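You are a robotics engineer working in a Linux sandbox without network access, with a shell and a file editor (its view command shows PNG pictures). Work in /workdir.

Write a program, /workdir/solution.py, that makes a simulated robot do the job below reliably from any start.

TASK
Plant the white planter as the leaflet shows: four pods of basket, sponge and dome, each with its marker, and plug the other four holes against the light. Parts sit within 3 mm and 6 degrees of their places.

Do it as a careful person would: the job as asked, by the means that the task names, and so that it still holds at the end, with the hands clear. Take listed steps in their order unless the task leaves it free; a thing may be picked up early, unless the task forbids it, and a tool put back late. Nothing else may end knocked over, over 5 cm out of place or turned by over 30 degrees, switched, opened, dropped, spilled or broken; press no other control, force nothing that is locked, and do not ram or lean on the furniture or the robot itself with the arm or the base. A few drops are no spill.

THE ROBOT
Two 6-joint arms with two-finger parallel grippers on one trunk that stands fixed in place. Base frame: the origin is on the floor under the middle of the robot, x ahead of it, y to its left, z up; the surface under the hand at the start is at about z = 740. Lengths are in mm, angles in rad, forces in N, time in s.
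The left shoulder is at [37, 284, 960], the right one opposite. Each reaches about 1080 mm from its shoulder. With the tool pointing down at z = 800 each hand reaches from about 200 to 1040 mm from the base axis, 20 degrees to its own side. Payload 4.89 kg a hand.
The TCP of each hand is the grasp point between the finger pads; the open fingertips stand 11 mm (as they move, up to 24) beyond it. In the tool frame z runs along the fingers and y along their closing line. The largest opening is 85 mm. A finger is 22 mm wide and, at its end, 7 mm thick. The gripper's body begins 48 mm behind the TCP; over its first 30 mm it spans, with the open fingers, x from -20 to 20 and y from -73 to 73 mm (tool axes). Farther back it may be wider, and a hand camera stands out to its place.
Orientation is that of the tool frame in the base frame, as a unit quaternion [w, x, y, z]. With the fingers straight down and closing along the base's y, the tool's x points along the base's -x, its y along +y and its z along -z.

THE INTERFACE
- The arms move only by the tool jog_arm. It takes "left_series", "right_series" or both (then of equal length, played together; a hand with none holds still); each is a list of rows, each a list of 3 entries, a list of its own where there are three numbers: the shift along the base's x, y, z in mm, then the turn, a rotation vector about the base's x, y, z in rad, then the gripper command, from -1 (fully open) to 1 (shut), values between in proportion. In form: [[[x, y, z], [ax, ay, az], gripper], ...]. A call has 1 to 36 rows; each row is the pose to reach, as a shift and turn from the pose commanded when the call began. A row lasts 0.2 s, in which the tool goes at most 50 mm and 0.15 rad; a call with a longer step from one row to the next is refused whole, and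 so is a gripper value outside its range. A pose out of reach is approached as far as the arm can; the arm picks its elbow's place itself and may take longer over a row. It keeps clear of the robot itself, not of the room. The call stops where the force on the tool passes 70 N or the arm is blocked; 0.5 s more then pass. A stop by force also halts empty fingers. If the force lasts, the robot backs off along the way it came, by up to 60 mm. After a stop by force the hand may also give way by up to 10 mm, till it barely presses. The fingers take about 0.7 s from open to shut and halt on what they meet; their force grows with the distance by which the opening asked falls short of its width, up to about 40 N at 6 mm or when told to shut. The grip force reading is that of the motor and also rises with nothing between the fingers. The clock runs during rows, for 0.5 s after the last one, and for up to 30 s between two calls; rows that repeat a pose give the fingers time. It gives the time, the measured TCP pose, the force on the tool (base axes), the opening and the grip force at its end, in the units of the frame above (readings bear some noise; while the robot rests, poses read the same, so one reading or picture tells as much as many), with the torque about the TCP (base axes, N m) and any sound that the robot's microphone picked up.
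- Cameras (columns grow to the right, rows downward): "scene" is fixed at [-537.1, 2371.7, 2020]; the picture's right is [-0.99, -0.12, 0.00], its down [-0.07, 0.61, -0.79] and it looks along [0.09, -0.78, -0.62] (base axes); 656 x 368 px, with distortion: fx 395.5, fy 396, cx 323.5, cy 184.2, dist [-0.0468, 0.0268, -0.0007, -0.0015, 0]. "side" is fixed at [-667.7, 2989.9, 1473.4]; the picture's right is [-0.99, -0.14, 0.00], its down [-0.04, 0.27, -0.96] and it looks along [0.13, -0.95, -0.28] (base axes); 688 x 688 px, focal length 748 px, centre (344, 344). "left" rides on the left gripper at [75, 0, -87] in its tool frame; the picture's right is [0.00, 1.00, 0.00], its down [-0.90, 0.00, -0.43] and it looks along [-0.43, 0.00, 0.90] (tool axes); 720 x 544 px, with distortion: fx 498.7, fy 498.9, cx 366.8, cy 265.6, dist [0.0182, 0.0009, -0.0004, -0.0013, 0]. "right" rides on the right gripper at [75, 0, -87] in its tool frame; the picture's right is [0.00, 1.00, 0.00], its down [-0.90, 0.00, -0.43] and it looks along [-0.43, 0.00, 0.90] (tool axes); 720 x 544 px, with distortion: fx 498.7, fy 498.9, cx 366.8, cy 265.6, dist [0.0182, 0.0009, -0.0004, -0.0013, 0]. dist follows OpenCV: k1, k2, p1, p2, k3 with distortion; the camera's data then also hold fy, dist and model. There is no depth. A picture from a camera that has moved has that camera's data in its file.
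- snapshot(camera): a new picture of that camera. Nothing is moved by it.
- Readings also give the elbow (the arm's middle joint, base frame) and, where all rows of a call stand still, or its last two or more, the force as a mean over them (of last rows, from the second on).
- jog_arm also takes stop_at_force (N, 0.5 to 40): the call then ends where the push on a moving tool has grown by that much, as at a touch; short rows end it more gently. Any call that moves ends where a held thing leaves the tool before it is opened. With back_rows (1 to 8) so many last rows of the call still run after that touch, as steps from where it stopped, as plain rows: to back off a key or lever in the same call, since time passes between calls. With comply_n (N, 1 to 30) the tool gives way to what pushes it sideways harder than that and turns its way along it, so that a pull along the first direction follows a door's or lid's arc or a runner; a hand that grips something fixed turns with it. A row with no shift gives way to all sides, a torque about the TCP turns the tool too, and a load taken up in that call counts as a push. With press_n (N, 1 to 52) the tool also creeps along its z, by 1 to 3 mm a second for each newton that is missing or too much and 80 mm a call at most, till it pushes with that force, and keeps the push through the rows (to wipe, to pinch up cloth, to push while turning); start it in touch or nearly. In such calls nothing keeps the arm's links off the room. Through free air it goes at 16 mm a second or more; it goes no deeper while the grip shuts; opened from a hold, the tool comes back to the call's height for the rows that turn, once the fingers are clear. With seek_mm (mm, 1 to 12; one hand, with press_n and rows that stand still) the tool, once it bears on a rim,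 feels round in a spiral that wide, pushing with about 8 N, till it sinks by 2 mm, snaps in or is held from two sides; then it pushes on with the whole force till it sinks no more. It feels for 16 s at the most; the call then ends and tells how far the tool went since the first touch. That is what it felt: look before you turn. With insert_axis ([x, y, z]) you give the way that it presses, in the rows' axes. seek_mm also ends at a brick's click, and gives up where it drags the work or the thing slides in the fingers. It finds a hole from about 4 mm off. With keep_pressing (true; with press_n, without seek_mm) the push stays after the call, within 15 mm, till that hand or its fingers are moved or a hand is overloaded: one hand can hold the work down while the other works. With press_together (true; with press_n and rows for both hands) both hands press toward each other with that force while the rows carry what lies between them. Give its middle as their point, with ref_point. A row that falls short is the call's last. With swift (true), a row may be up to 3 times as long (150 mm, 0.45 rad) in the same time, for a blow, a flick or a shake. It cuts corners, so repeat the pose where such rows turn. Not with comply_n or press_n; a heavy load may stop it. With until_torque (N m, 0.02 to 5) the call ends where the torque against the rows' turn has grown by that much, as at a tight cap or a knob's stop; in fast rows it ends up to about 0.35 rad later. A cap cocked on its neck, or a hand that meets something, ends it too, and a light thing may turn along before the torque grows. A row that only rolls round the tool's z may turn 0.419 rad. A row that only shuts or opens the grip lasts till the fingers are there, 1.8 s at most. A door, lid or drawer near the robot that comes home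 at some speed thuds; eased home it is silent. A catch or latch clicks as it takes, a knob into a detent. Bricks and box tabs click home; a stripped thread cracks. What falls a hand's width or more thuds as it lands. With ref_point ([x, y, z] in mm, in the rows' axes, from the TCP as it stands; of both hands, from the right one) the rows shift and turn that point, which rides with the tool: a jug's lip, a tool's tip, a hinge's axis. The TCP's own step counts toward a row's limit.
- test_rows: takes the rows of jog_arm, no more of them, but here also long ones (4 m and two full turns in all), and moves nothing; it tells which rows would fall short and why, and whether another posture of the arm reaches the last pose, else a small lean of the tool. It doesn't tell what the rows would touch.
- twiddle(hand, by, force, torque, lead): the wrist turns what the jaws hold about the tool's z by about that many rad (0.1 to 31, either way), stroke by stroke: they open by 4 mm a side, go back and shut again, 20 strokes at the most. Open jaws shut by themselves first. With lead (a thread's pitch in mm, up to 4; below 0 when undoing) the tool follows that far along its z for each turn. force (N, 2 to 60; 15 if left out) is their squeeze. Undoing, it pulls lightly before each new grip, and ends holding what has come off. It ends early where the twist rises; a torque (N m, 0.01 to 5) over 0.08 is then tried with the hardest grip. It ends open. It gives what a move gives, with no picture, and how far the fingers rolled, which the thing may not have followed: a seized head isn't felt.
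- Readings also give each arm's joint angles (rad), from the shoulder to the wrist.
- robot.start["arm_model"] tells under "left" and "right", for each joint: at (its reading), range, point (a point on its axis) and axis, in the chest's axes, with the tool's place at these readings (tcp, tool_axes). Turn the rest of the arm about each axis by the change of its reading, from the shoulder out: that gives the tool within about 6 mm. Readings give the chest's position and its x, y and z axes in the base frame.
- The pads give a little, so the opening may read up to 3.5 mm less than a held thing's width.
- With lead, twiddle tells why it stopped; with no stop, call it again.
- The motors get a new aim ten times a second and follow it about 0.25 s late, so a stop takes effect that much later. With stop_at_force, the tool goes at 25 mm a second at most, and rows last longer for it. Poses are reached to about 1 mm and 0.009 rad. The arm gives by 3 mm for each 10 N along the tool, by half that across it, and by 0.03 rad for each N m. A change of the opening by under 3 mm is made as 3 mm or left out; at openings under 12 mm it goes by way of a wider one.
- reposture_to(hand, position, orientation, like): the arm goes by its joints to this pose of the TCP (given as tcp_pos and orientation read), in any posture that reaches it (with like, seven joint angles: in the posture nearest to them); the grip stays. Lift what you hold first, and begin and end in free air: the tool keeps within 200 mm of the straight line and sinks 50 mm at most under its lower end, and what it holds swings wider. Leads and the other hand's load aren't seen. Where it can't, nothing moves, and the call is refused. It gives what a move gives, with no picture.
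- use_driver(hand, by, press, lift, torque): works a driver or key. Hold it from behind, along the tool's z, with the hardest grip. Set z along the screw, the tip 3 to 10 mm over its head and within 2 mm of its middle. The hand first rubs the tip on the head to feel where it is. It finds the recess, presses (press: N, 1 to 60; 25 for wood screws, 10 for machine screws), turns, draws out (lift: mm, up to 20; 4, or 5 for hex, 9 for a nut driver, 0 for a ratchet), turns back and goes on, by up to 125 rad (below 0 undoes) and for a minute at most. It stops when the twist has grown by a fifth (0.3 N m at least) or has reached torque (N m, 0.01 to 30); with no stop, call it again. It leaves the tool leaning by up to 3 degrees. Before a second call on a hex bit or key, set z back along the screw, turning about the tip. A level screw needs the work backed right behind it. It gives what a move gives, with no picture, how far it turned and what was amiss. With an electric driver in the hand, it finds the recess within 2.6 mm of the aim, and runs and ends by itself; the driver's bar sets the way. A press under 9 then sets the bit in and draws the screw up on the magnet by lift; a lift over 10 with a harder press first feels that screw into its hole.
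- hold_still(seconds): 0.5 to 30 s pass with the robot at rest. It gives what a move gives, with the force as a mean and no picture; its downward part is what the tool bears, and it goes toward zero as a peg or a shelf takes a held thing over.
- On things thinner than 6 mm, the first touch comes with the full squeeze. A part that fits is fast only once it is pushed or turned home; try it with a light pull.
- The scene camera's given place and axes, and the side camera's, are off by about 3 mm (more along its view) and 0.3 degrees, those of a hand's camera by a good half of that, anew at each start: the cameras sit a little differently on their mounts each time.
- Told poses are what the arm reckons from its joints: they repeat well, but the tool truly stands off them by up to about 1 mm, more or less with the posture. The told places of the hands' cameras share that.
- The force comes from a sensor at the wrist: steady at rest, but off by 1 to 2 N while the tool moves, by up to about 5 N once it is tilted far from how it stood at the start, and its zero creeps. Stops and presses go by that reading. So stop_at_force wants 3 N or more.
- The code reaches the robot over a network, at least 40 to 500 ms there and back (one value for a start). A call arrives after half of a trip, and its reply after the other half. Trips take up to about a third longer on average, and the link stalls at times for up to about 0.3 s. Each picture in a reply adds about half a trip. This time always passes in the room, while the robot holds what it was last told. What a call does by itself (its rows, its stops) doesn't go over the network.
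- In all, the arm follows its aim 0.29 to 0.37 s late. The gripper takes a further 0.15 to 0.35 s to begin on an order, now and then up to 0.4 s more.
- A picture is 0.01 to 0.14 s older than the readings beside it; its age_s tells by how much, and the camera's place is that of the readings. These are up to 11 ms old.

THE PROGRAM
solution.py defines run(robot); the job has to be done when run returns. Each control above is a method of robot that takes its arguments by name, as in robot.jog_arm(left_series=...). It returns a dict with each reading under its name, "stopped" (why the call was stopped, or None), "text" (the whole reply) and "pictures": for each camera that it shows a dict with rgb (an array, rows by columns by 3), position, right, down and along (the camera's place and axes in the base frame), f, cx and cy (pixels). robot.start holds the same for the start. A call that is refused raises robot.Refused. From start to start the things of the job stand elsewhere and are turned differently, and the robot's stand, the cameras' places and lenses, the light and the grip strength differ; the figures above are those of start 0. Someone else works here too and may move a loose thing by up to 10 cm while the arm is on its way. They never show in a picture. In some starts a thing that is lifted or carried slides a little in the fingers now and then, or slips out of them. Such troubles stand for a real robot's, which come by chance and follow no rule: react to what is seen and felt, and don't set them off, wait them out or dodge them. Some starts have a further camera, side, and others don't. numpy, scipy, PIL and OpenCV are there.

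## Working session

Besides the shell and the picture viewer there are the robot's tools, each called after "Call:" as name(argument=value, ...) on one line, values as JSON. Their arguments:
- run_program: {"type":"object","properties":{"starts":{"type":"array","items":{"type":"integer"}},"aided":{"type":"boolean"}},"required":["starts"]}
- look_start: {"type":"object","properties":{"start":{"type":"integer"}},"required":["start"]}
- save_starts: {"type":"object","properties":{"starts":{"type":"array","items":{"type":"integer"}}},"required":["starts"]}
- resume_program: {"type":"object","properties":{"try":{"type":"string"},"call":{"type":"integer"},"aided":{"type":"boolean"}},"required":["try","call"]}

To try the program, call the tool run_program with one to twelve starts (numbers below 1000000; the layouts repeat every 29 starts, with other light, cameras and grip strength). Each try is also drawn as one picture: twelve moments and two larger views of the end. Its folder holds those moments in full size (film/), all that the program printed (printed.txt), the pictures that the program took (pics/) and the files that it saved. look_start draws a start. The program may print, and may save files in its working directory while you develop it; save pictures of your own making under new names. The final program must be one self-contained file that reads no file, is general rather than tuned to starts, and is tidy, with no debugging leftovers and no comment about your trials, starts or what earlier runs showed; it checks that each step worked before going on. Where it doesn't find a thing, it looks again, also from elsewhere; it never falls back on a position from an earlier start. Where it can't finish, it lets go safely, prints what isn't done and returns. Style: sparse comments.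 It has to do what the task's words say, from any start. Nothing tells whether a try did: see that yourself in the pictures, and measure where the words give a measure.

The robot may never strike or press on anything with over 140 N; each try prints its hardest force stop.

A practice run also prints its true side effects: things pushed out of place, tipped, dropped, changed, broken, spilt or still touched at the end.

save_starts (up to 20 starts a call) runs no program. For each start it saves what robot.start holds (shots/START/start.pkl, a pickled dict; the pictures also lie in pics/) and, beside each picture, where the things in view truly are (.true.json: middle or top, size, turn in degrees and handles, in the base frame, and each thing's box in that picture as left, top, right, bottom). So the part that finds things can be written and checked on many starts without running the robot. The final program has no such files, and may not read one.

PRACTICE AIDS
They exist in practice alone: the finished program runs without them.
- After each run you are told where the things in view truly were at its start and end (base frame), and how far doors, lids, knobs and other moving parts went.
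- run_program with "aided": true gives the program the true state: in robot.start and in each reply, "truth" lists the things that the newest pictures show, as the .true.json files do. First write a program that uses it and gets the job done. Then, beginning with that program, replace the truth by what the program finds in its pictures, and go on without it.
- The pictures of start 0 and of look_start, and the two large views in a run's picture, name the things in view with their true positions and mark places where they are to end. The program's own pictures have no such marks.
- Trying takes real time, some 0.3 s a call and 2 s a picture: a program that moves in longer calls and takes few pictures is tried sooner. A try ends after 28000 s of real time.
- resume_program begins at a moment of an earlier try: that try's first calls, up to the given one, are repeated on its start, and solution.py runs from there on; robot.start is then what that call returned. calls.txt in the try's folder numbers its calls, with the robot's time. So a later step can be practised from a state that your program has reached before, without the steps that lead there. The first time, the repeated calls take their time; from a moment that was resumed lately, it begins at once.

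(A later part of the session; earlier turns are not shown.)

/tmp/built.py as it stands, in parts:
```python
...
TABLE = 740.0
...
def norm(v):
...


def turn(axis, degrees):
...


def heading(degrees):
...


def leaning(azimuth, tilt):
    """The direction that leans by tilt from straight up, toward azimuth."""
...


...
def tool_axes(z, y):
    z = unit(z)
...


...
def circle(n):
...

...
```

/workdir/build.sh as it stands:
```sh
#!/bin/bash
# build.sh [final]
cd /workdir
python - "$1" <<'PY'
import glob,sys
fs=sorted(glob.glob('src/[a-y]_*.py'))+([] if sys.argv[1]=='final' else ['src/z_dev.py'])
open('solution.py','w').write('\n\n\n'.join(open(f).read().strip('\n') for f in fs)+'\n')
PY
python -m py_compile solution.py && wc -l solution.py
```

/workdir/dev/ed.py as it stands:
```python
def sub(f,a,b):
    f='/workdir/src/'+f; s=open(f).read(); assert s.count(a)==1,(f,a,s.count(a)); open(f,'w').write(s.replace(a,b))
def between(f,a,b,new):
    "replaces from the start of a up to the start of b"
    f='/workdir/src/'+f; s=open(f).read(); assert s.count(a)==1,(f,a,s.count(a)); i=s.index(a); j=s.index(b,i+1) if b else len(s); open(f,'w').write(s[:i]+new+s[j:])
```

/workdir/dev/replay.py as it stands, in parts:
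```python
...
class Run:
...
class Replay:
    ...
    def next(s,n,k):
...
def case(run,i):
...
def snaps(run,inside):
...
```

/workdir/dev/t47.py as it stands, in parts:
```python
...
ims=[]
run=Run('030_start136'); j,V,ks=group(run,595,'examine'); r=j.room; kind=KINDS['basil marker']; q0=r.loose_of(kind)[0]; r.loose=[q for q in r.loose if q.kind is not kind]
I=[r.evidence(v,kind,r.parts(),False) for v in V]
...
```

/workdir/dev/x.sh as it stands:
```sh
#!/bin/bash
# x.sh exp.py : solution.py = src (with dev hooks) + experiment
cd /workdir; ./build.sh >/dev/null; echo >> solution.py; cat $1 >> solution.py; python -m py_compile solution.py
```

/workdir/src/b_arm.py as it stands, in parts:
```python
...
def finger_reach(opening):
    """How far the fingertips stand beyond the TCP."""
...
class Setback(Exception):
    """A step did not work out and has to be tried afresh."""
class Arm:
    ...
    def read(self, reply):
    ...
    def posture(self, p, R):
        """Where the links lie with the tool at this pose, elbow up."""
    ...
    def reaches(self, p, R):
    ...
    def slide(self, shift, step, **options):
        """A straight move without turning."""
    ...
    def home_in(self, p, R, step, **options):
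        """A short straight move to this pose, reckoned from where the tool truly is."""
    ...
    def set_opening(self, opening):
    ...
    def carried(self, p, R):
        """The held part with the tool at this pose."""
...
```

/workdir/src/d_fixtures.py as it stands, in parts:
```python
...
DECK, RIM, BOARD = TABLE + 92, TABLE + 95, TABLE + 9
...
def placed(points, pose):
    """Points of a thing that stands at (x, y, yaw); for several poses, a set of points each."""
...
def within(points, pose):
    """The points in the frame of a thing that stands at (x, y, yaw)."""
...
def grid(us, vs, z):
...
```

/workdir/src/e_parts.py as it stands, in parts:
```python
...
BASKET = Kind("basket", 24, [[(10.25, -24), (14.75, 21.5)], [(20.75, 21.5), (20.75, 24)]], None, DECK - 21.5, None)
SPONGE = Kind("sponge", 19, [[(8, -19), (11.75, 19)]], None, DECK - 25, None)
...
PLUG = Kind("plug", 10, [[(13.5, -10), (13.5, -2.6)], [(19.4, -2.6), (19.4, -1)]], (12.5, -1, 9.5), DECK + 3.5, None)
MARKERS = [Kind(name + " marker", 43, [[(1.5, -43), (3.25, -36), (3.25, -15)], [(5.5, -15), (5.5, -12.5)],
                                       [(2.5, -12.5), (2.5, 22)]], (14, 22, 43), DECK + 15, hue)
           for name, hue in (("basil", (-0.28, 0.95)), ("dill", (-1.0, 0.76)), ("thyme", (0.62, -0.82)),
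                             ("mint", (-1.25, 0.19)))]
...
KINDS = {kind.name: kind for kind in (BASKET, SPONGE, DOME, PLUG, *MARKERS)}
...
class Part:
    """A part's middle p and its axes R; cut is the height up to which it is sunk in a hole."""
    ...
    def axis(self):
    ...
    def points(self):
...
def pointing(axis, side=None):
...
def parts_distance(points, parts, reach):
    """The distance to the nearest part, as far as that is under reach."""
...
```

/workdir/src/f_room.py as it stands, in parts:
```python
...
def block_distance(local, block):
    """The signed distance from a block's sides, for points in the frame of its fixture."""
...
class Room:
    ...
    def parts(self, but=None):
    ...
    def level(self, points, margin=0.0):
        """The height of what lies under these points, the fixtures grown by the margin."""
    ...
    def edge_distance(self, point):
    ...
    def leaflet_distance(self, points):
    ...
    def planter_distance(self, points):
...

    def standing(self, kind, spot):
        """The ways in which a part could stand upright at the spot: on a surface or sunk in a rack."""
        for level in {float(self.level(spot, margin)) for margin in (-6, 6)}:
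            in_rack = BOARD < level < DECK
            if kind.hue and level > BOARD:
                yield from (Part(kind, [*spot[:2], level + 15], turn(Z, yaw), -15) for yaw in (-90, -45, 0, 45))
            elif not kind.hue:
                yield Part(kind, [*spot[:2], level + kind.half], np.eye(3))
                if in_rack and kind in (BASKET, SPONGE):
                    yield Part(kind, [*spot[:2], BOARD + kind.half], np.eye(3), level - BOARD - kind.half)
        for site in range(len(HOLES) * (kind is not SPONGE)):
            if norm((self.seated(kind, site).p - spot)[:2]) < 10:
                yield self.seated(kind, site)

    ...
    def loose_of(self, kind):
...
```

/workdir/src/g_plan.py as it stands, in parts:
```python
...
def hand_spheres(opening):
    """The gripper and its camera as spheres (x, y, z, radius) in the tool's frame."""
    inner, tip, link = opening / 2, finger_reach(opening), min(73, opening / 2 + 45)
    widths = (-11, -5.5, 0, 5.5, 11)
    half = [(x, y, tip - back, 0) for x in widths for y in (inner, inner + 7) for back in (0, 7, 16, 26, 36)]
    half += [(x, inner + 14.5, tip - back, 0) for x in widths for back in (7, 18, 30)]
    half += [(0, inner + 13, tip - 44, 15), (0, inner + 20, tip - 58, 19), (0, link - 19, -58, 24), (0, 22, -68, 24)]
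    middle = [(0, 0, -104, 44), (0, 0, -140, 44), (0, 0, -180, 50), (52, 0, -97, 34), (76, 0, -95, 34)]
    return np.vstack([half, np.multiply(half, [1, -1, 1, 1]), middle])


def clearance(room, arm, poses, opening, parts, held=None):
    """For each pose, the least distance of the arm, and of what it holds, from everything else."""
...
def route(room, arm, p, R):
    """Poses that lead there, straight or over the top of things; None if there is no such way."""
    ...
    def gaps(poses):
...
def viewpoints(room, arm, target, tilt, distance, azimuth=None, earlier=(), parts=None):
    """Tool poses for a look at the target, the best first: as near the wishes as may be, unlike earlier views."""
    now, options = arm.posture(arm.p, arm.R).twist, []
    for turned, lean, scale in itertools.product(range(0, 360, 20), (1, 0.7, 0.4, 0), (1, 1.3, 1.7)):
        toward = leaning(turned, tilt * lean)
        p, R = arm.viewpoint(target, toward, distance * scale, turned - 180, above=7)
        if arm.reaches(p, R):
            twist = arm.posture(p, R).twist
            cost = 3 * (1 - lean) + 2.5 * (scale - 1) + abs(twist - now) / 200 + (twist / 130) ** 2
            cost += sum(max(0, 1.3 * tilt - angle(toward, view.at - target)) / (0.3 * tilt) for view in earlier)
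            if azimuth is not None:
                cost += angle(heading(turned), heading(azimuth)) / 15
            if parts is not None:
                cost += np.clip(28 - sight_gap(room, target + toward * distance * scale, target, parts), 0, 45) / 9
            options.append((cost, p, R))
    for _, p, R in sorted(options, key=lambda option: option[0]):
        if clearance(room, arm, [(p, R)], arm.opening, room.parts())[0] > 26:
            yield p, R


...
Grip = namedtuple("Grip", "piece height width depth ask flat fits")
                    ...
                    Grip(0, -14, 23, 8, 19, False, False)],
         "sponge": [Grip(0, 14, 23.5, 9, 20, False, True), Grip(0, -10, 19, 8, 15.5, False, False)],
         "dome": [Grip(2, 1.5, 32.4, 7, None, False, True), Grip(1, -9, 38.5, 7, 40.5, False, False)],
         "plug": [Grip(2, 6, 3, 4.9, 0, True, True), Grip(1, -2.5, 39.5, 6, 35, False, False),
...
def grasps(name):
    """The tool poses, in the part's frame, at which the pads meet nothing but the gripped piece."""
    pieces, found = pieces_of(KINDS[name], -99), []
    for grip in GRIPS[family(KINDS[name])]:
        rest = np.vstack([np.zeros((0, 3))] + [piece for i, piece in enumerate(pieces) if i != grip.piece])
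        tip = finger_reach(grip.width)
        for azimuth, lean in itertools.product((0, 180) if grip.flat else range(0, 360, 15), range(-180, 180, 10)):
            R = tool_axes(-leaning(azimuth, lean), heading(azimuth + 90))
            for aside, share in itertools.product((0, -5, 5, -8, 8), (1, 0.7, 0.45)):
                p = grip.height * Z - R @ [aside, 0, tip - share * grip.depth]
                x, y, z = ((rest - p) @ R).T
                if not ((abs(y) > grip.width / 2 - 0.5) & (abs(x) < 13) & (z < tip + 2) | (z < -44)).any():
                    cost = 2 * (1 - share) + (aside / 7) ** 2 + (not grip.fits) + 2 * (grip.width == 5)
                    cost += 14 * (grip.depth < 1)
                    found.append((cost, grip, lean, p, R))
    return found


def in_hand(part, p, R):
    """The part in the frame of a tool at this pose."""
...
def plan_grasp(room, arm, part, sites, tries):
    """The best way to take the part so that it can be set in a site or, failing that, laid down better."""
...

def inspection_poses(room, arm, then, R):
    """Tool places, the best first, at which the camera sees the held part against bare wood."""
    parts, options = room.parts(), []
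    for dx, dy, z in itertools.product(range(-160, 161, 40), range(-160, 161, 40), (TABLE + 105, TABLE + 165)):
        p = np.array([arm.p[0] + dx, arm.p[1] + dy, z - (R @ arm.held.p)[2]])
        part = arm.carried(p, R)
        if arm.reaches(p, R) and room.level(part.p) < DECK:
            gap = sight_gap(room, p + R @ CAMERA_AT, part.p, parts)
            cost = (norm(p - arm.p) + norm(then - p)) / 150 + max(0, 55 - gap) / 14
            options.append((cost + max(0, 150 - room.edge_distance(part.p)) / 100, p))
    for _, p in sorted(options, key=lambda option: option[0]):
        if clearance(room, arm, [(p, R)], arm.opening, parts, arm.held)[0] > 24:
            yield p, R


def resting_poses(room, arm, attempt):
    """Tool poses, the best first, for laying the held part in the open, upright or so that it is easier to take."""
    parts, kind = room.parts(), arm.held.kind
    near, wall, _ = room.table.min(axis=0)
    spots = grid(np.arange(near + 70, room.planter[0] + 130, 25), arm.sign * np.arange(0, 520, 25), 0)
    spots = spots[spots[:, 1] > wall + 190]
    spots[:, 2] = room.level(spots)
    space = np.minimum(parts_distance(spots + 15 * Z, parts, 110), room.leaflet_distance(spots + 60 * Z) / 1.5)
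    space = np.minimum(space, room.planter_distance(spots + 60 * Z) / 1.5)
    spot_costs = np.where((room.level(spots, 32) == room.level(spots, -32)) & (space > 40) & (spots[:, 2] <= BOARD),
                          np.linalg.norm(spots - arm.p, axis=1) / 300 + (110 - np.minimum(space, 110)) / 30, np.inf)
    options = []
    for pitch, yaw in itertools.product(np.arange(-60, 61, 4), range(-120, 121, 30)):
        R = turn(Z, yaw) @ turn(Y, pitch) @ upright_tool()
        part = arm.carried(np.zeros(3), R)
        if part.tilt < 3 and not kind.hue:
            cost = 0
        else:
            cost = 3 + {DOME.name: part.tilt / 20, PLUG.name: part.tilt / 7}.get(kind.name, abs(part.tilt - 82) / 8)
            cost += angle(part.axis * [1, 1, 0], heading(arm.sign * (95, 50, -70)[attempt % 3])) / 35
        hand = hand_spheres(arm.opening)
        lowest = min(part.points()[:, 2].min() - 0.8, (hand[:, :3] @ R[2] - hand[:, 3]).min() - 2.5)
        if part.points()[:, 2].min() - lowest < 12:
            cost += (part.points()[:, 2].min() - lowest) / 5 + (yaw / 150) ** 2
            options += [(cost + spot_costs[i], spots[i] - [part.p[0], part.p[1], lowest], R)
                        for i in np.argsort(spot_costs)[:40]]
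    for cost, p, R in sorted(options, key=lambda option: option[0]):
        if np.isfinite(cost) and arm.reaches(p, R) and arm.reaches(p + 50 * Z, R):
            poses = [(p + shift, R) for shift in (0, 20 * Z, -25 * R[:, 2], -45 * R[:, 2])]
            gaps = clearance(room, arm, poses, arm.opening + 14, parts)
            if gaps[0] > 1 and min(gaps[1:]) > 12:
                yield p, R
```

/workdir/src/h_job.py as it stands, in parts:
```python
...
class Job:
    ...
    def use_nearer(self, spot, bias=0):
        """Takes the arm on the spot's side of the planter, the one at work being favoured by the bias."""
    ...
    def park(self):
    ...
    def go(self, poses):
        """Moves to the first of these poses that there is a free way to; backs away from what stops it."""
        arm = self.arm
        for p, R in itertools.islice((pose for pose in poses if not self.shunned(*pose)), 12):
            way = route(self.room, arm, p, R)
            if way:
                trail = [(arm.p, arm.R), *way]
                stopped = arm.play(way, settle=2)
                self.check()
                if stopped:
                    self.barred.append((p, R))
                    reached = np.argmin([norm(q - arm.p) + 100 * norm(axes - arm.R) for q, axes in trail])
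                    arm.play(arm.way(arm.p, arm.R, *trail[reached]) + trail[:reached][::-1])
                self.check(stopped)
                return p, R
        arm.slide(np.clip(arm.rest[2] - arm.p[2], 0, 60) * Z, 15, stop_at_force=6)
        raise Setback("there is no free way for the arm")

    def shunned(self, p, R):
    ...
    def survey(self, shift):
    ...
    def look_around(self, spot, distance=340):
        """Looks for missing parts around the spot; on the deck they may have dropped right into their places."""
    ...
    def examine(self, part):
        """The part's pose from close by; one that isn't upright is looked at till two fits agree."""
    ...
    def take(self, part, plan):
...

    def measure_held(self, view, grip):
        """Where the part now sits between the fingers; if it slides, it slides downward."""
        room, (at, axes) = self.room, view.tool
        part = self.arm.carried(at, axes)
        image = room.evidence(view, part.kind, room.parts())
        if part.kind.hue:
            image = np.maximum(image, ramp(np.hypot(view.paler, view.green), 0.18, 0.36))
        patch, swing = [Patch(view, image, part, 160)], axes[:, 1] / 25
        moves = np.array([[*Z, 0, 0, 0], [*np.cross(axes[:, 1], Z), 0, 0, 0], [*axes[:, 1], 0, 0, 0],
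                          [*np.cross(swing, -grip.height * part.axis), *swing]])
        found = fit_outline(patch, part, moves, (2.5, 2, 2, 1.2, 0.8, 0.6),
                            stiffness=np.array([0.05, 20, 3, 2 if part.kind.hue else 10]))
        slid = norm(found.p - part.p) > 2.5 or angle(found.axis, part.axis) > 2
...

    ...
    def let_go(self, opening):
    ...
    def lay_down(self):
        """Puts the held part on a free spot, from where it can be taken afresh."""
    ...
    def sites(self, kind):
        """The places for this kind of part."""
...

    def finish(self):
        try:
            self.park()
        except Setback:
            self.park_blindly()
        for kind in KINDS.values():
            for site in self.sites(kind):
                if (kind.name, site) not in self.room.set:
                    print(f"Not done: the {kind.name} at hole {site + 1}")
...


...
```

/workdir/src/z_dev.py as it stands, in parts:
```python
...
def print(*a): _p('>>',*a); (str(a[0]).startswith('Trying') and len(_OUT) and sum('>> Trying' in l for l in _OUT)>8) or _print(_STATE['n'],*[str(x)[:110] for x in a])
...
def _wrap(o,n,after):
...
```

```bash
cd /workdir; nproc; grep -n "BASKET_BOARD =\|DOME_BOARD =\|^PLANTER\|^Block" -A2 src/d_fixtures.py | head -20; grep -n "def pointing" -A8 src/*.py; cp -r src src_bak7; cd dev; python - <<'E'
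from ed import *
sub('g_plan.py','''    middle = [(0, 0, -104, 44), (0, 0, -140, 44), (0, 0, -180, 50), (52, 0, -97, 34), (76, 0, -95, 34)]
''','''    middle = [(0, 0, -104, 44), (0, 0, -140, 44), (0, 0, -180, 50), (52, 0, -97, 34), (76, 0, -95, 34)]
    middle += [(36 * x, 36 * y, -95, 19) for x, y, _ in circle(12)]
''')
E
cd ..; python dev/sum.py 043_start206 | grep -n -i "stopped\|touch\|met" | cut -c1-170; cat dev/e_hit.py | head -20
```

```text
2
153:Block = namedtuple("Block", "u half_u half_v top corner")
154:PLANTER = Block(0, 158.5, 76, DECK, 32)
155:BASKET_BOARD = [Block(0, 75, 150, BOARD, 0), Block(35, 21, 127, TABLE + 25, 0), Block(-40, 19, 127, TABLE + 25, 0)]
156:DOME_BOARD = [Block(0, 105, 150, BOARD, 0), Block(74, 13, 120, TABLE + 39, 0)]
157-LEAFLET_HALF_WIDTH, LEAFLET_HALF_DEPTH, LEAFLET_TOP, LEAFLET_SLOPE = 210.0, 96.5, TABLE + 265, 0.55
158-
src/e_parts.py:197:def pointing(axis, side=None):
src/e_parts.py-198-    x = across(axis)[0] if side is None else unit(side - axis * (side @ axis))
src/e_parts.py-199-    return np.column_stack([x, np.cross(axis, x), axis])
src/e_parts.py-200-
src/e_parts.py-201-
src/e_parts.py-202-def poses_to_try(kind, spot):
src/e_parts.py-203-    """A part turned every way, each with the bulk of it at the spot."""
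src/e_parts.py-204-    bulk = {"basket": 7, "sponge": 2, "dome": 0, "plug": -3}.get(kind.name, 14)
src/e_parts.py-205-    model = Part(kind, spot, np.eye(3))
9:[238 592]    stopped: the force on the tool changed by as much
10:[238 592] >> Trying again: the fingers met something on the way to the sponge
13:[295 745]    stopped: the force on the tool changed by as much
14:[295 745] >> Trying again: the fingers met something on the way to the sponge
def run(robot):
    a=Arm.__new__(Arm); a.robot=robot; a.name='left'; a.sign=1; a.read(robot.start); a.p,a.R,a.asked=a.at,a.axes,38.5
    for i in range(7):
        s=a.slide(3*a.R[:,2],3,stop_at_force=8); o=robot.hold_still(seconds=0.5)
        print(i,a.at,o['left_force'],o['left_torque'],(s or '')[:60])
        if s: break
    for c in ('scene','side','right','left'):
        try: robot.snapshot(camera=c)
        except robot.Refused: pass
```

```bash
cd /workdir/dev; python - <<'E'
from ed import *
sub('g_plan.py','''         "sponge": [Grip(0, 14, 23.5, 9, 20, False, True), Grip(0, -10, 19, 8, 15.5, False, False)],
''','''         "sponge": [Grip(0, 14, 23.5, 9, 20, False, True), Grip(0, -10, 19, 8, 15.5, False, False),
                    Grip(0, 0, 38, 6, 33, False, False)],
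''')
sub('g_plan.py','''        tip = finger_reach(grip.width)
        for azimuth, lean in itertools.product((0, 180) if grip.flat else range(0, 360, 15), range(-180, 180, 10)):
            R = tool_axes(-leaning(azimuth, lean), heading(azimuth + 90))
''','''        tip, by_ends = finger_reach(grip.width), grip.width == 2 * KINDS[name].half
        leans = (-90, 90) if by_ends else range(-180, 180, 10)
        for azimuth, lean in itertools.product((0, 180) if grip.flat else range(0, 360, 15), leans):
            R = tool_axes(-leaning(azimuth, lean), lean * Z if by_ends else heading(azimuth + 90))
''')
sub('g_plan.py','''                    cost += 14 * (grip.depth < 1)
''','''                    cost += 14 * (grip.depth < 1) + 2 * by_ends
''')
E
cat > mc.py <<'E'
# mc.py kind seed n : share of lying parts near the racks that can't be taken
import sys,time; from replay import *
name,seed,n=sys.argv[1],int(sys.argv[2]),int(sys.argv[3]); g=np.random.default_rng(seed)
kind={'marker':MARKERS[1]}.get(name) or KINDS[name]; side=1 if name in('basket','sponge') else -1
runs=[Run('043_start%d'%s) for s in (187,188,189,190,191,193)]
def sample(room):
    blocks,pose=room.boards[side]
    while True:
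        if g.random()<.7: xy=placed(np.array([[g.uniform(-120,130),g.uniform(-170,170),0]]),pose)[0]
        else: xy=placed(np.array([[g.uniform(-220,220),g.uniform(-140,140),0]]),room.planter)[0]
        az=g.uniform(0,360); tilt={'basket':77,'sponge':84,'dome':g.choice([0,104,180]),'plug':g.choice([0,0,152]),'marker':94}[name]
        if g.random()<.4: az=(pose[2]+90*g.choice([1,3]) if abs(xy[1]-room.planter[1])>170 else room.planter[2]+180*g.integers(2))+g.normal()*6
        ax=leaning(az,tilt); q=Part(kind,[xy[0],xy[1],900],pointing(ax,heading(az+90)) if tilt else turn(Z,az))
        P=q.points(); lv=room.level(P)
        if lv.max()>BOARD or room.edge_distance(q.p)<40: continue
        q.p[2]-=(P[:,2]-lv).min(); P=q.points()
        if room.level(P,.5).max()>BOARD or parts_distance(P,room.loose,110).min()<0.5 or room.leaflet_distance(P).min()<-8: continue
        return q
bad=0
for k in range(n):
    run=runs[k%6]; S=[i for i in snaps(run,'examine')]; want={'marker':'basil marker'}.get(name,name)
    i=[i for i in S if any(t[0]==want for t in run.S[i]['loose']) ][-1]
    j,arm,_=case(run,i); room=j.room; room.loose=[q for q in room.loose if q.kind is not kind]
    q=sample(room); room.loose.append(q); arm=j.left if q.p[1]>room.planter[1] else j.right; arm.held=None
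    t=time.time(); plan=plan_grasp(room,arm,q,j.sites(kind)[:1],0)
    if plan is None:
        bad+=1; P=q.points(); b=within(q.p,room.boards[side][1]); pl=within(q.p,room.planter)
        gap=min(min(block_distance(within(P,pose),bl).min() for bl in B if bl.top>BOARD) for B,pose in room.blocks())
        ex=''
        if 'plan_push' in globals():
            t=time.time(); r=plan_push(room,arm,q); ex=' push %s %.0fs'%(r and np.round(r.shift),time.time()-t)
        print(name,k,'board',b[:2].round(),'planter',pl[:2].round(),'t%.0f az/board %.0f'%(q.tilt,(np.degrees(np.arctan2(q.axis[1],q.axis[0]))-room.boards[side][1][2])%180),'gap %.0f parts %.0f leaf %.0f'%(gap,parts_distance(P,room.parts(but=q),110).min(),room.leaflet_distance(P).min()),'%.0fs'%(time.time()-t),ex,flush=True)
print(name,'none',bad,'of',n)
E
export OMP_NUM_THREADS=1; (timeout 560 python mc.py sponge 1 60 > /tmp/a.txt 2>&1 &  timeout 560 python mc.py marker 1 60 > /tmp/b.txt 2>&1; wait); cat /tmp/a.txt /tmp/b.txt | cut -c1-150
```

```text
sponge 14 board [215. 160.] planter [-105.   98.] t84 az/board 128 gap 3 parts 63 leaf 10 12s 
sponge 52 board [161. 150.] planter [-149.   90.] t84 az/board 179 gap 5 parts 91 leaf 16 9s 
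sponge none 2 of 60
marker 0 board [ 118. -121.] planter [ 407. -100.] t94 az/board 73 gap 24 parts 37 leaf 316 3s 
marker 12 board [129. -87.] planter [421. -68.] t94 az/board 89 gap 28 parts 47 leaf 295 3s 
marker 17 board [ 40. -40.] planter [  44. -343.] t94 az/board 95 gap 9 parts 36 leaf 234 4s 
marker 25 board [38. 40.] planter [ 256. -290.] t94 az/board 102 gap 12 parts 28 leaf 208 4s 
marker 26 board [117. -51.] planter [433. 137.] t94 az/board 85 gap 12 parts 27 leaf 269 3s 
marker 28 board [-504.    5.] planter [-195.  -32.] t94 az/board 92 gap 22 parts 68 leaf 82 3s 
marker 30 board [-465.   23.] planter [-164.   86.] t94 az/board 31 gap 9 parts 91 leaf 170 5s 
marker 35 board [ 40. -39.] planter [  45. -342.] t94 az/board 95 gap 9 parts 37 leaf 233 2s 
marker 41 board [  97. -103.] planter [  -2. -413.] t94 az/board 94 gap 4 parts 18 leaf 318 1s 
marker 45 board [-488.  -28.] planter [-177.  -35.] t94 az/board 74 gap 8 parts 56 leaf 201 3s 
marker 55 board [ 97. 141.] planter [ 373. -285.] t94 az/board 138 gap 17 parts 27 leaf 232 4s 
marker none 11 of 60
```

```bash
cd /workdir/dev; python - <<'E'
from ed import *
sub('f_room.py','''    def standing(self, kind, spot):
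''','''    def space_around(self, points, parts):
        """How far these points of a lying part are from what stands beside it."""
        walls = [block_distance(within(points, pose), block).min() for blocks, pose in self.blocks()
                 for block in blocks if block.top > points[:, 2].min() + 5]
        return min(*walls, parts_distance(points, parts, 110).min(), self.leaflet_distance(points).min(),
                   self.edge_distance(points.mean(axis=0)) - 50)

    def standing(self, kind, spot):
''')
sub('g_plan.py','''def inspection_poses(''','''def plan_drag(room, arm, part):
    """The pose at which the shut fingers bear on a part that is hemmed in, and the shift that frees it; or None."""
    parts, points, options = room.parts(but=part), part.points(), []
    spot = part.p + (32 * part.axis if part.kind.hue else 6 * Z)
    least = min(room.space_around(points, parts), 3) - 1.5
    for azimuth in range(0, 360, 15):
        for length in range(10, 81, 10):
            shift = length * heading(azimuth)
            space = room.space_around(points + shift, parts)
            if space < least or room.level(part.p) == DECK > room.level(part.p + shift, -25):
                break
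            options += [(length / 8 + lean / 10 - min(space, 45), shift, -leaning(azimuth, lean), azimuth + yaw)
                        for lean in (0, 15, 30) for yaw in (0, 90, 180, 270) if length > 10]
    for _, shift, z, yaw in sorted(options, key=lambda option: option[0]):
        R = tool_axes(z, heading(yaw))
        p = spot - finger_reach(0) * z + 11 * norm(z[:2]) * Z
        poses = [(p + offset, R) for offset in (0, shift / 2, shift, 50 * Z, shift + 50 * Z)]
        if all(arm.reaches(*pose) for pose in poses) and (clearance(room, arm, poses, 0, parts) > [1, 1, 1, 9, 9]).all():
            return p, R, shift
    return None


def inspection_poses(''')
sub('h_job.py','''    def measure_held(self''','''    def drag(self, part):
        """Draws a part that can't be taken where it lies into the open, with a light press of the fingertips."""
        arm, plan = self.arm, plan_drag(self.room, self.arm, part)
        if plan is None:
            raise Setback(f"there is no way to take the {part.kind.name}")
        p, R, shift = plan
        arm.set_opening(0.0)
        self.go([(p + 50 * Z, R)])
        arm.home_in(p - 3 * Z, R, 3, stop_at_force=3)
        arm.slide(shift, 3, press_n=3, insert_axis=[0, 0, -1])
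        arm.slide(50 * Z, 10)
        part.p = part.p + shift / 2

    def measure_held(self''')
E
sed -i 's/plan_push/plan_drag/g; s/np.round(r.shift)/np.round(r[2])/' mc.py
cat > e_drag.py <<'E'
def _exp(robot):
    j=Job(robot); j.survey(0); room=j.room
    for kind in (MARKERS[0],PLUG,MARKERS[2],SPONGE,BASKET):
        try:
            part=min(room.loose_of(kind),key=j.awkwardness); j.use_nearer(part.p); arm=j.arm; part=j.examine(part)
            if kind is not PLUG:
                j.take(part,plan_grasp(room,arm,part,j.sites(kind),0))
                if not kind.hue:
                    pose=next((p,R) for p,R in resting_poses(room,arm,0)); j.go([(pose[0]+25*Z,pose[1])]); q=arm.carried(arm.at,arm.axes); arm.home_in(pose[0]+10*Z,turn(pose[1][:,1],40)@pose[1],4); j.let_go(60)
                else: j.lay_down(); q=room.loose.pop()
                j.look_around(q.p); part=j.examine(min(room.loose_of(kind),key=lambda a:norm(a.p-q.p)))
            for k in range(2):
                j.drag(part); part=j.examine(part)
        except Setback as s: print('setback',s)
    j.park()
_run=_exp
_wrap(_G,'plan_drag',lambda r,t,*a:_p('drag',r and (r[0].round(),r[1][:,2].round(2),r[2].round()),'%.1fs'%t))
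E
cd ..; dev/x.sh dev/e_drag.py
```

```text
(no output)
```

Call:
run_program(starts=[0], aided=true)

```text
start 0: the program ran to its end; ended at 181 s after 71 calls; force stops 0; side effects: pl label on the floor; pl label is still touched; picture: runs/045_start0/film.png
truly, at the start (base frame, mm): white planter middle [622.0, -27.0, 787.0], turned -92.0 degrees; pod basket middle [514.0, 239.0, 773.0], turned -110.0 degrees; sown peat sponge middle [517.0, 385.0, 750.0], turned 177.0 degrees; pod dome middle [495.0, -172.0, 756.0], turned 31.0 degrees; hole plug middle [529.0, -290.0, 759.0], turned 65.0 degrees; basil marker middle [551.0, -384.0, 794.0], turned -90.0 degrees; pod basket middle [632.0, 217.0, 773.0], turned -109.0 degrees; sown peat sponge middle [690.0, 382.0, 750.0], turned -22.0 degrees; pod dome middle [602.0, -252.0, 765.0], turned 154.0 degrees; hole plug middle [623.0, -317.0, 759.0], turned -65.0 degrees; dill marker middle [623.0, -384.0, 794.0], turned -90.0 degrees; pod basket middle [702.0, 213.0, 773.0], turned -102.0 degrees; sown peat sponge middle [695.0, 326.0, 768.0], turned -90.0 degrees; pod dome middle [695.0, -244.0, 765.0], turned -90.0 degrees; hole plug middle [695.0, -317.0, 759.0], turned -40.0 degrees; thyme marker middle [695.0, -384.0, 794.0], turned -90.0 degrees
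truly, at the end (base frame, mm): white planter middle [622.0, -27.0, 787.0], turned -92.0 degrees; pod basket middle [514.0, 239.0, 773.0], turned -110.0 degrees; sown peat sponge middle [517.0, 385.0, 750.0], turned 177.0 degrees; pod dome middle [495.0, -172.0, 756.0], turned 31.0 degrees; hole plug middle [529.0, -290.0, 759.0], turned 65.0 degrees; basil marker middle [38.0, -452.0, 5.0], turned 161.0 degrees; pod basket middle [632.0, 217.0, 773.0], turned -109.0 degrees; sown peat sponge middle [690.0, 382.0, 750.0], turned -22.0 degrees; pod dome middle [602.0, -252.0, 765.0], turned 154.0 degrees; hole plug middle [623.0, -317.0, 759.0], turned -65.0 degrees; dill marker middle [623.0, -384.0, 794.0], turned -90.0 degrees; pod basket middle [702.0, 213.0, 773.0], turned -102.0 degrees; sown peat sponge middle [695.0, 326.0, 768.0], turned -90.0 degrees; pod dome middle [695.0, -244.0, 765.0], turned -90.0 degrees; hole plug middle [695.0, -317.0, 759.0], turned -40.0 degrees; thyme marker middle [694.0, -383.0, 1070.0], turned -91.0 degrees
51 setback there is no free way for the arm
55 setback the basil marker slipped out of the fingers
68 setback there is no free way for the arm
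69 setback there is no free way for the arm
70 setback there is no free way for the arm
Traceback (most recent call last):
  File "solution.py", line 2094, in run
    try: _run(_Rec(robot))
         ~~~~^^^^^^^^^^^^^
  File "solution.py", line 2116, in _exp
    j.park()
    ~~~~~~^^
  File "solution.py", line 1570, in park
    self.go([(self.arm.rest, upright_tool())])
    ~~~~~~~^^^^^^^^^^^^^^^^^^^^^^^^^^^^^^^^^^^
  File "solution.py", line 1588, in go
    raise Setback("there is no free way for the arm")
<run_path>.Setback: there is no free way for the arm
```

```bash
cd /workdir; cut -c1-200 runs/045_start0/dev.txt | head -30; cd dev; cat > t60.py <<'E'
from replay import *
run=Run('045'); i=max(k for k in snaps(run,'take') if k<51)
j,arm,_=case(run,i); j.arm=arm; room=j.room; part=room.loose_of(MARKERS[0])[0]
plan=plan_grasp(room,arm,part,j.sites(MARKERS[0]),0); room.loose.remove(part); arm.held=in_hand(part,plan.p,plan.R); arm.p,arm.R=plan.p+55*Z,plan.R; arm.opening=2.7
print(arm.held.p,arm.held.R.round(2))
import itertools
for p,R in itertools.islice(resting_poses(room,arm,0),14):
    print(p.round(),R[:,2].round(2),round(arm.carried(p,R).tilt),round(arm.posture(p,R).twist),route(room,arm,p+25*Z,R) is not None, clearance(room,arm,[(p+25*Z,R)],2.7,room.parts(),arm.held).round())
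E
python t60.py
```

```text
[16 29] calibrate [622.4 -26.8 267.4] [ 1.9 -0.3  0.3] dict_values([0, 3, 4, 7])
[23 43] scan right [ 659. -310.  -90.] dome(494,-173 t0 m0.15) plug(528,-290 t0 m0.07) dome(751,-212 t0 m0.10) dome(601,-252 t0 m0.10) dome(694,-244 t0 m0.10) plug(766,-318 t0 m0.10) plug(694,-318 t0 
[30 74] calibrate [622.2 -26.9 267.3] [-0.2 -1.2  0.8] dict_values([0, 3, 4, 7])
[37 88] scan left [658. 285. -90.] spon(517,383 t89 m0.20) spon(771,353 t0 m0.15) spon(690,381 t81 m0.15) spon(694,324 t0 m0.22) bask(702,212 t0 m0.06) bask(513,238 t0 m0.09) bask(787,215 t0 m0.08) ba
[42 103] examine basil  [551.5, -384.0, 794.0] t0 az0 m0.09 sunk  | true d[0.5, 0.0, 0.0] t0 y-90
[42 103] plan c1.0 w3 open24 tool tilt 0 lean 0 twist 100 site 0 0.5s
[50 124] took ask0.0 w2.7 f34.3 [-0.2  0.  50.7]
[51 128] >> setback there is no free way for the arm
[52 133]    heard:  thud
[55 137] >> setback the basil marker slipped out of the fingers
[59 146] examine thyme  [695.1, -384.1, 794.0] t0 az0 m0.11 sunk  | true d[0.1, -0.1, 0.0] t0 y-90
[59 146] plan c1.1 w3 open24 tool tilt 0 lean 0 twist 98 site 4 0.6s
[67 168] took ask0.0 w2.7 f34.5 [-0.3 -0.  50.3]
[68 171] >> setback there is no free way for the arm
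[69 175] >> setback there is no free way for the arm
[70 178] >> setback there is no free way for the arm
[71 181] Traceback (most recent call last):
  File "solution.py", line 2094, in run
    try: _run(_Rec(robot))
         ~~~~^^^^^^^^^^^^^
  File "solution.py", line 2116, in _exp
    j.park()
    ~~~~~~^^
  File "solution.py", line 1570, in park
    self.go([(self.arm.rest, upright_tool())])
    ~~~~~~~^^^^^^^^^^^^^^^^^^^^^^^^^^^^^^^^^^^
  File "solution.py", line 1588, in go
    raise Setback("there is no free way for the arm")
<run_path>.Setback: there is no free way for the arm

[ 0.          0.         49.74877299] [[ 1. -0.  0.]
 [-0. -1.  0.]
 [ 0.  0. -1.]]
```

```bash
cd /workdir/dev; cat >> t60.py <<'E'
import inspect,lib
src=open('../src/g_plan.py').read(); src=src[src.index('def resting_poses'):].replace('    options = []\n','    options = []; print(near,wall,len(spots),np.isfinite(spot_costs).sum(),np.sort(space)[-8:].round(),spots[np.argsort(space)[-8:]])\n').replace('            if gaps[0] > 1','            print(gaps.round(1))\n            if gaps[0] > 1')
exec(src); list(itertools.islice(resting_poses(room,arm,0),1))
E
python t60.py | head -20
```

```text
[ 0.          0.         49.74877299] [[ 1. -0.  0.]
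 [-0. -1.  0.]
 [ 0.  0. -1.]]
450.0 -598.0 170 0 [42. 42. 45. 52. 65. 68. 75. 90.] [[ 545. -350.  749.]
 [ 570. -350.  749.]
 [ 570. -375.  779.]
 [ 570. -400.  749.]
 [ 520. -375.  749.]
 [ 545. -375.  779.]
 [ 545. -400.  749.]
 [ 520. -400.  749.]]
```

```bash
cd /workdir/dev; python - <<'E'
from ed import *
between('g_plan.py','''def resting_poses(''','''    options = []
    for pitch, yaw in''','''def open_spots(room, arm, parts):
    """Level places on the table and the boards, as (cost, spot), the roomiest and handiest first."""
    near, wall, _ = room.table.min(axis=0)
    spots = grid(np.arange(near + 50, room.planter[0] + 300, 15), arm.sign * np.arange(-60, 560, 15), 0)
    x, y = spots[:, :2].T
    spots[:, 2] = room.level(spots)
    space = np.minimum(room.leaflet_distance(spots + 60 * Z), room.planter_distance(spots + 60 * Z)) / 1.5
    space = np.minimum(space, parts_distance(spots + 15 * Z, parts, 110))
    costs = np.linalg.norm(spots - arm.p, axis=1) / 300 + (110 - np.minimum(space, 110)) / 30
    for excess in (near + 80 - x, x - room.planter[0] - 120, wall + 200 - y, 3 * (45 - space)):
        costs += np.maximum(excess, 0) / 15
    fit = (room.level(spots, 32) == room.level(spots, -32)) & (space > 28) & (spots[:, 2] <= BOARD) & (y > wall + 130)
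    return [(costs[i], spots[i]) for i in np.argsort(costs) if fit[i]]


def resting_poses(room, arm, attempt):
    """Tool poses, the best first, for laying the held part in the open, upright or so that it is easier to take."""
    parts, kind = room.parts(), arm.held.kind
    spots = open_spots(room, arm, parts)[:200:2]
''')
sub('g_plan.py','''            options += [(cost + spot_costs[i], spots[i] - [part.p[0], part.p[1], lowest], R)
                        for i in np.argsort(spot_costs)[:40]]
''','''            options += [(cost + extra, spot - [part.p[0], part.p[1], lowest], R) for extra, spot in spots]
''')
sub('g_plan.py','''        if np.isfinite(cost) and arm.reaches(p, R) and arm.reaches(p + 50 * Z, R):''','''        if arm.reaches(p, R) and arm.reaches(p + 50 * Z, R):''')
sub('g_plan.py','''    for cost, p, R in sorted(options, key=lambda option: option[0]):
        if arm.reaches(p, R) and arm.reaches(p + 50''','''    for _, p, R in sorted(options, key=lambda option: option[0]):
        if arm.reaches(p, R) and arm.reaches(p + 50''')
sub('h_job.py','''        arm = self.arm
        if clearance(self.room, arm, [(arm.p, arm.R)], 85, self.room.parts())[0] > 5:
''','''        arm = self.arm
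        if arm.held is not None:
            self.lay_down()
        if clearance(self.room, arm, [(arm.p, arm.R)], 85, self.room.parts())[0] > 5:
''')
sub('h_job.py','''    def finish(self):
        try:
''','''    def finish(self):
        arm = self.arm
        if arm.held is not None:
            arm.slide((TABLE - arm.p[2]) * Z, 5, stop_at_force=4)
            self.let_go(arm.opening + 14)
        try:
''')
E
sed -i '/^import inspect/,$d' t60.py; python t60.py | head -8; cd ..; dev/x.sh dev/e_drag.py
```

```text
[ 0.          0.         49.74877299] [[ 1. -0.  0.]
 [-0. -1.  0.]
 [ 0.  0. -1.]]
[ 770. -118.  788.] [-0.    0.87 -0.5 ] 60 -83 False [26.]
[770. -88. 788.] [-0.    0.87 -0.5 ] 60 -88 False [26.]
[ 770. -116.  794.] [-0.    0.83 -0.56] 56 -86 False [26.]
[770. -86. 794.] [-0.    0.83 -0.56] 56 -90 True [26.]
[ 785. -133.  788.] [-0.    0.87 -0.5 ] 60 -81 False [26.]
```

```bash
cd /workdir/dev; python - <<'E'
from ed import *
sub('h_job.py','''if not self.shunned(*pose)), 12):''','''if not self.shunned(*pose)), 25):''')
E
cd ..; dev/x.sh dev/e_drag.py
```

```text
(no output)
```

Call:
run_program(starts=[0], aided=true)

```text
start 0: the program ran to its end; ended at 317 s after 125 calls; force stops 0; side effects: pl label is still touched; picture: runs/046_start0/film.png
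truly, at the start (base frame, mm): white planter middle [622.0, -27.0, 787.0], turned -92.0 degrees; pod basket middle [514.0, 239.0, 773.0], turned -110.0 degrees; sown peat sponge middle [517.0, 385.0, 750.0], turned 177.0 degrees; pod dome middle [495.0, -172.0, 756.0], turned 31.0 degrees; hole plug middle [529.0, -290.0, 759.0], turned 65.0 degrees; basil marker middle [551.0, -384.0, 794.0], turned -90.0 degrees; pod basket middle [632.0, 217.0, 773.0], turned -109.0 degrees; sown peat sponge middle [690.0, 382.0, 750.0], turned -22.0 degrees; pod dome middle [602.0, -252.0, 765.0], turned 154.0 degrees; hole plug middle [623.0, -317.0, 759.0], turned -65.0 degrees; dill marker middle [623.0, -384.0, 794.0], turned -90.0 degrees; pod basket middle [702.0, 213.0, 773.0], turned -102.0 degrees; sown peat sponge middle [695.0, 326.0, 768.0], turned -90.0 degrees; pod dome middle [695.0, -244.0, 765.0], turned -90.0 degrees; hole plug middle [695.0, -317.0, 759.0], turned -40.0 degrees; thyme marker middle [695.0, -384.0, 794.0], turned -90.0 degrees
truly, at the end (base frame, mm): white planter middle [622.0, -27.0, 787.0], turned -92.0 degrees; pod basket middle [514.0, 239.0, 773.0], turned -110.0 degrees; sown peat sponge middle [517.0, 385.0, 750.0], turned 177.0 degrees; pod dome middle [495.0, -172.0, 756.0], turned 31.0 degrees; hole plug middle [533.0, -287.0, 759.0], turned 64.0 degrees; basil marker middle [786.0, -57.0, 745.0], turned -2.0 degrees; pod basket middle [632.0, 217.0, 773.0], turned -109.0 degrees; sown peat sponge middle [690.0, 382.0, 750.0], turned -22.0 degrees; pod dome middle [602.0, -252.0, 765.0], turned 154.0 degrees; hole plug middle [623.0, -317.0, 759.0], turned -65.0 degrees; dill marker middle [623.0, -384.0, 794.0], turned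 -90.0 degrees; pod basket middle [702.0, 213.0, 773.0], turned -102.0 degrees; sown peat sponge middle [695.0, 326.0, 768.0], turned -90.0 degrees; pod dome middle [695.0, -244.0, 765.0], turned -90.0 degrees; hole plug middle [695.0, -317.0, 759.0], turned -40.0 degrees; thyme marker middle [695.0, -384.0, 1071.0], turned -91.0 degrees
83 setback the basil marker is no longer where it was
122 setback there is no free way for the arm
123 setback there is no free way for the arm
124 setback there is no free way for the arm
Traceback (most recent call last):
  File "solution.py", line 2107, in run
    try: _run(_Rec(robot))
         ~~~~^^^^^^^^^^^^^
  File "solution.py", line 2129, in _exp
    j.park()
    ~~~~~~^^
  File "solution.py", line 1577, in park
    self.go([(self.arm.rest, upright_tool())])
    ~~~~~~~^^^^^^^^^^^^^^^^^^^^^^^^^^^^^^^^^^^
  File "solution.py", line 1595, in go
    raise Setback("there is no free way for the arm")
<run_path>.Setback: there is no free way for the arm
```

```bash
cd /workdir; tail -n +5 runs/046_start0/dev.txt | cut -c1-190 | head -36; python dev/calls.py 046 64:70 | cut -c1-220
```

```text
[42 103] examine basil  [551.3, -383.8, 794.0] t0 az0 m0.06 sunk  | true d[0.3, 0.2, 0.0] t0 y-90
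[42 103] plan c1.0 w3 open24 tool tilt 0 lean 0 twist 102 site 0 0.4s
[50 123] took ask0.0 w2.7 f35.2 [-0.2 -0.  49.9]
[53 137] release basil  [770.4, -60.2, 762.9] t60 az-90 m0.00 F [-1.2, 1.6, 4.4] w2.7
[62 156] look_around right [770. -60. 763.] 8s basi(770,-55 t79 m0.13) spon(517,383 t87 m0.20) spon(771,353 t0 m0.16) spon(690,381 t81 m0.15) spon(694,324 t0 m0.22) bask(701,212 t0 m0.07) ba
[69 169] examine basil  [770.8, -55.2, 750.1] t79 az-90 m0.12  | true d[0.8, -0.2, 0.1] t80 y90
[69 169] drag (array([771., -87., 781.]), array([-0., -0., -1.]), array([20.,  0.,  0.])) 0.2s
[72 180]    stopped: stopped in row 16 (right hand): the force on the tool changed by as mu
[83 204] >> setback the basil marker is no longer where it was
[87 215] examine plug [529.0, -290.2, 759.0] t0 az0 m0.10  | true d[-0.0, -0.2, 0.0] t0 y65
[87 215] drag (array([ 529., -290.,  790.]), array([-0., -0., -1.]), array([ 14., -14.,   0.])) 0.1s
[90 226]    stopped: stopped in row 18 (right hand): the force on the tool changed by as mu
[98 244] examine plug [542.8, -303.7, 759.0] t0 az0 m0.08  | true d[-0.2, -0.7, 0.0] t0 y65
[98 244] drag (array([ 543., -304.,  790.]), array([-0., -0., -1.]), array([-10.,  17.,   0.])) 0.2s
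[101 254]    stopped: stopped in row 18 (right hand): the force on the tool changed by as mu
[109 271] examine plug [533.2, -287.0, 759.0] t0 az0 m0.06  | true d[0.2, -0.0, 0.0] t0 y64
[113 280] examine thyme  [695.2, -384.1, 794.0] t0 az0 m0.11 sunk  | true d[0.2, -0.1, 0.0] t0 y-90
[113 280] plan c1.1 w3 open24 tool tilt 0 lean 0 twist 98 site 4 0.5s
[121 301] took ask0.0 w2.7 f34.1 [-0.3 -0.  50. ]
[122 308] >> setback there is no free way for the arm
[123 311] >> setback there is no free way for the arm
[124 315] >> setback there is no free way for the arm
[125 317] Traceback (most recent call last):
  File "solution.py", line 2107, in run
    try: _run(_Rec(robot))
         ~~~~^^^^^^^^^^^^^
  File "solution.py", line 2129, in _exp
    j.park()
    ~~~~~~^^
  File "solution.py", line 1577, in park
    self.go([(self.arm.rest, upright_tool())])
    ~~~~~~~^^^^^^^^^^^^^^^^^^^^^^^^^^^^^^^^^^^
  File "solution.py", line 1595, in go
    raise Setback("there is no free way for the arm")
<run_path>.Setback: there is no free way for the arm

64 snap right
65 t164.7 r n21 d [-15.9, 35.6, 5.2] ask85.0  [761.5, -55.0, 851.5] w 85.2 g 0.1 F [-0.4, 1.1, -0.4]  
66 t166.3 r n4 d [-1.5, 3.4, 0.5] ask85.0  [759.8, -51.1, 852.0] w 85.2 g 0.0 F [-0.1, -0.1, -0.9]  
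67 snap right
68 t169.2 r n6 d [39.3, -14.4, -3.7] ask85.0  [798.5, -66.0, 848.7] w 85.2 g 0.0 F [0.3, -0.8, -0.2]  
69 snap right
70 t172.6 r n2 d [0.0, 0.0, 0.0] ask0.0  [798.5, -65.9, 848.8] w 0.0 g 31.9 F [0.4, -0.6, -0.2]  
```

```bash
cd /workdir; python dev/calls.py 046 71:84 | cut -c1-150; python dev/pics.py 046 4 0.55 77,79,81,83
```

```text
71 t176.0 r n13 d [-27.9, -20.7, -17.9] ask0.0  [771.1, -86.0, 830.5] w 0.0 g 31.6 F [0.1, 0.2, -0.9]  
72 t179.8 r n19 d [-0.3, -0.6, -52.7] ask0.0 {'stop_at_force': 3} [771.0, -86.5, 791.8] w 0.0 g 29.9 F [0.3, -0.1, -0.3] stopped in row 16 (right hand
73 t182.2 r n8 d [20.0, 0.0, 0.0] ask0.0 {'press_n': 3, 'insert_axis': [0, 0, -1]} [791.2, -87.1, 785.1] w 0.0 g 32.4 F [0.3, 0.4, -1.5]  
74 t184.3 r n7 d [0.0, 0.0, 50.0] ask0.0  [790.9, -87.0, 835.4] w 0.0 g 32.1 F [0.1, 0.0, -1.7]  
75 t186.8 r n8 d [-27.9, 62.5, 11.6] ask85.0  [762.4, -24.1, 847.0] w 85.2 g 0.1 F [-0.2, -0.3, -2.8]  
76 snap right
77 t192.6 r n22 d [16.6, -45.1, -0.1] ask85.0  [779.2, -69.2, 846.4] w 85.2 g 0.0 F [0.0, 0.6, 0.3]  
78 t195.8 r n12 d [7.5, -20.5, -0.0] ask85.0  [787.3, -90.1, 846.4] w 85.2 g 0.0 F [-0.6, 0.1, 0.9]  
79 snap right
80 t200.3 r n14 d [8.7, 60.9, 2.0] ask85.0  [795.4, -28.9, 848.4] w 85.2 g 0.1 F [1.0, -0.3, -1.8]  
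81 snap right
82 t204.3 r n10 d [-59.6, -103.7, 33.4] ask85.0  [736.0, -132.2, 882.4] w 85.2 g 0.1 F [-0.7, 1.2, 1.8]  
83 snap right
84 t208.3 r n9 d [-234.2, -181.1, -26.4] ask85.0  [501.9, -313.1, 855.4] w 85.2 g 0.0 F [0.5, 1.3, 0.7]  
```

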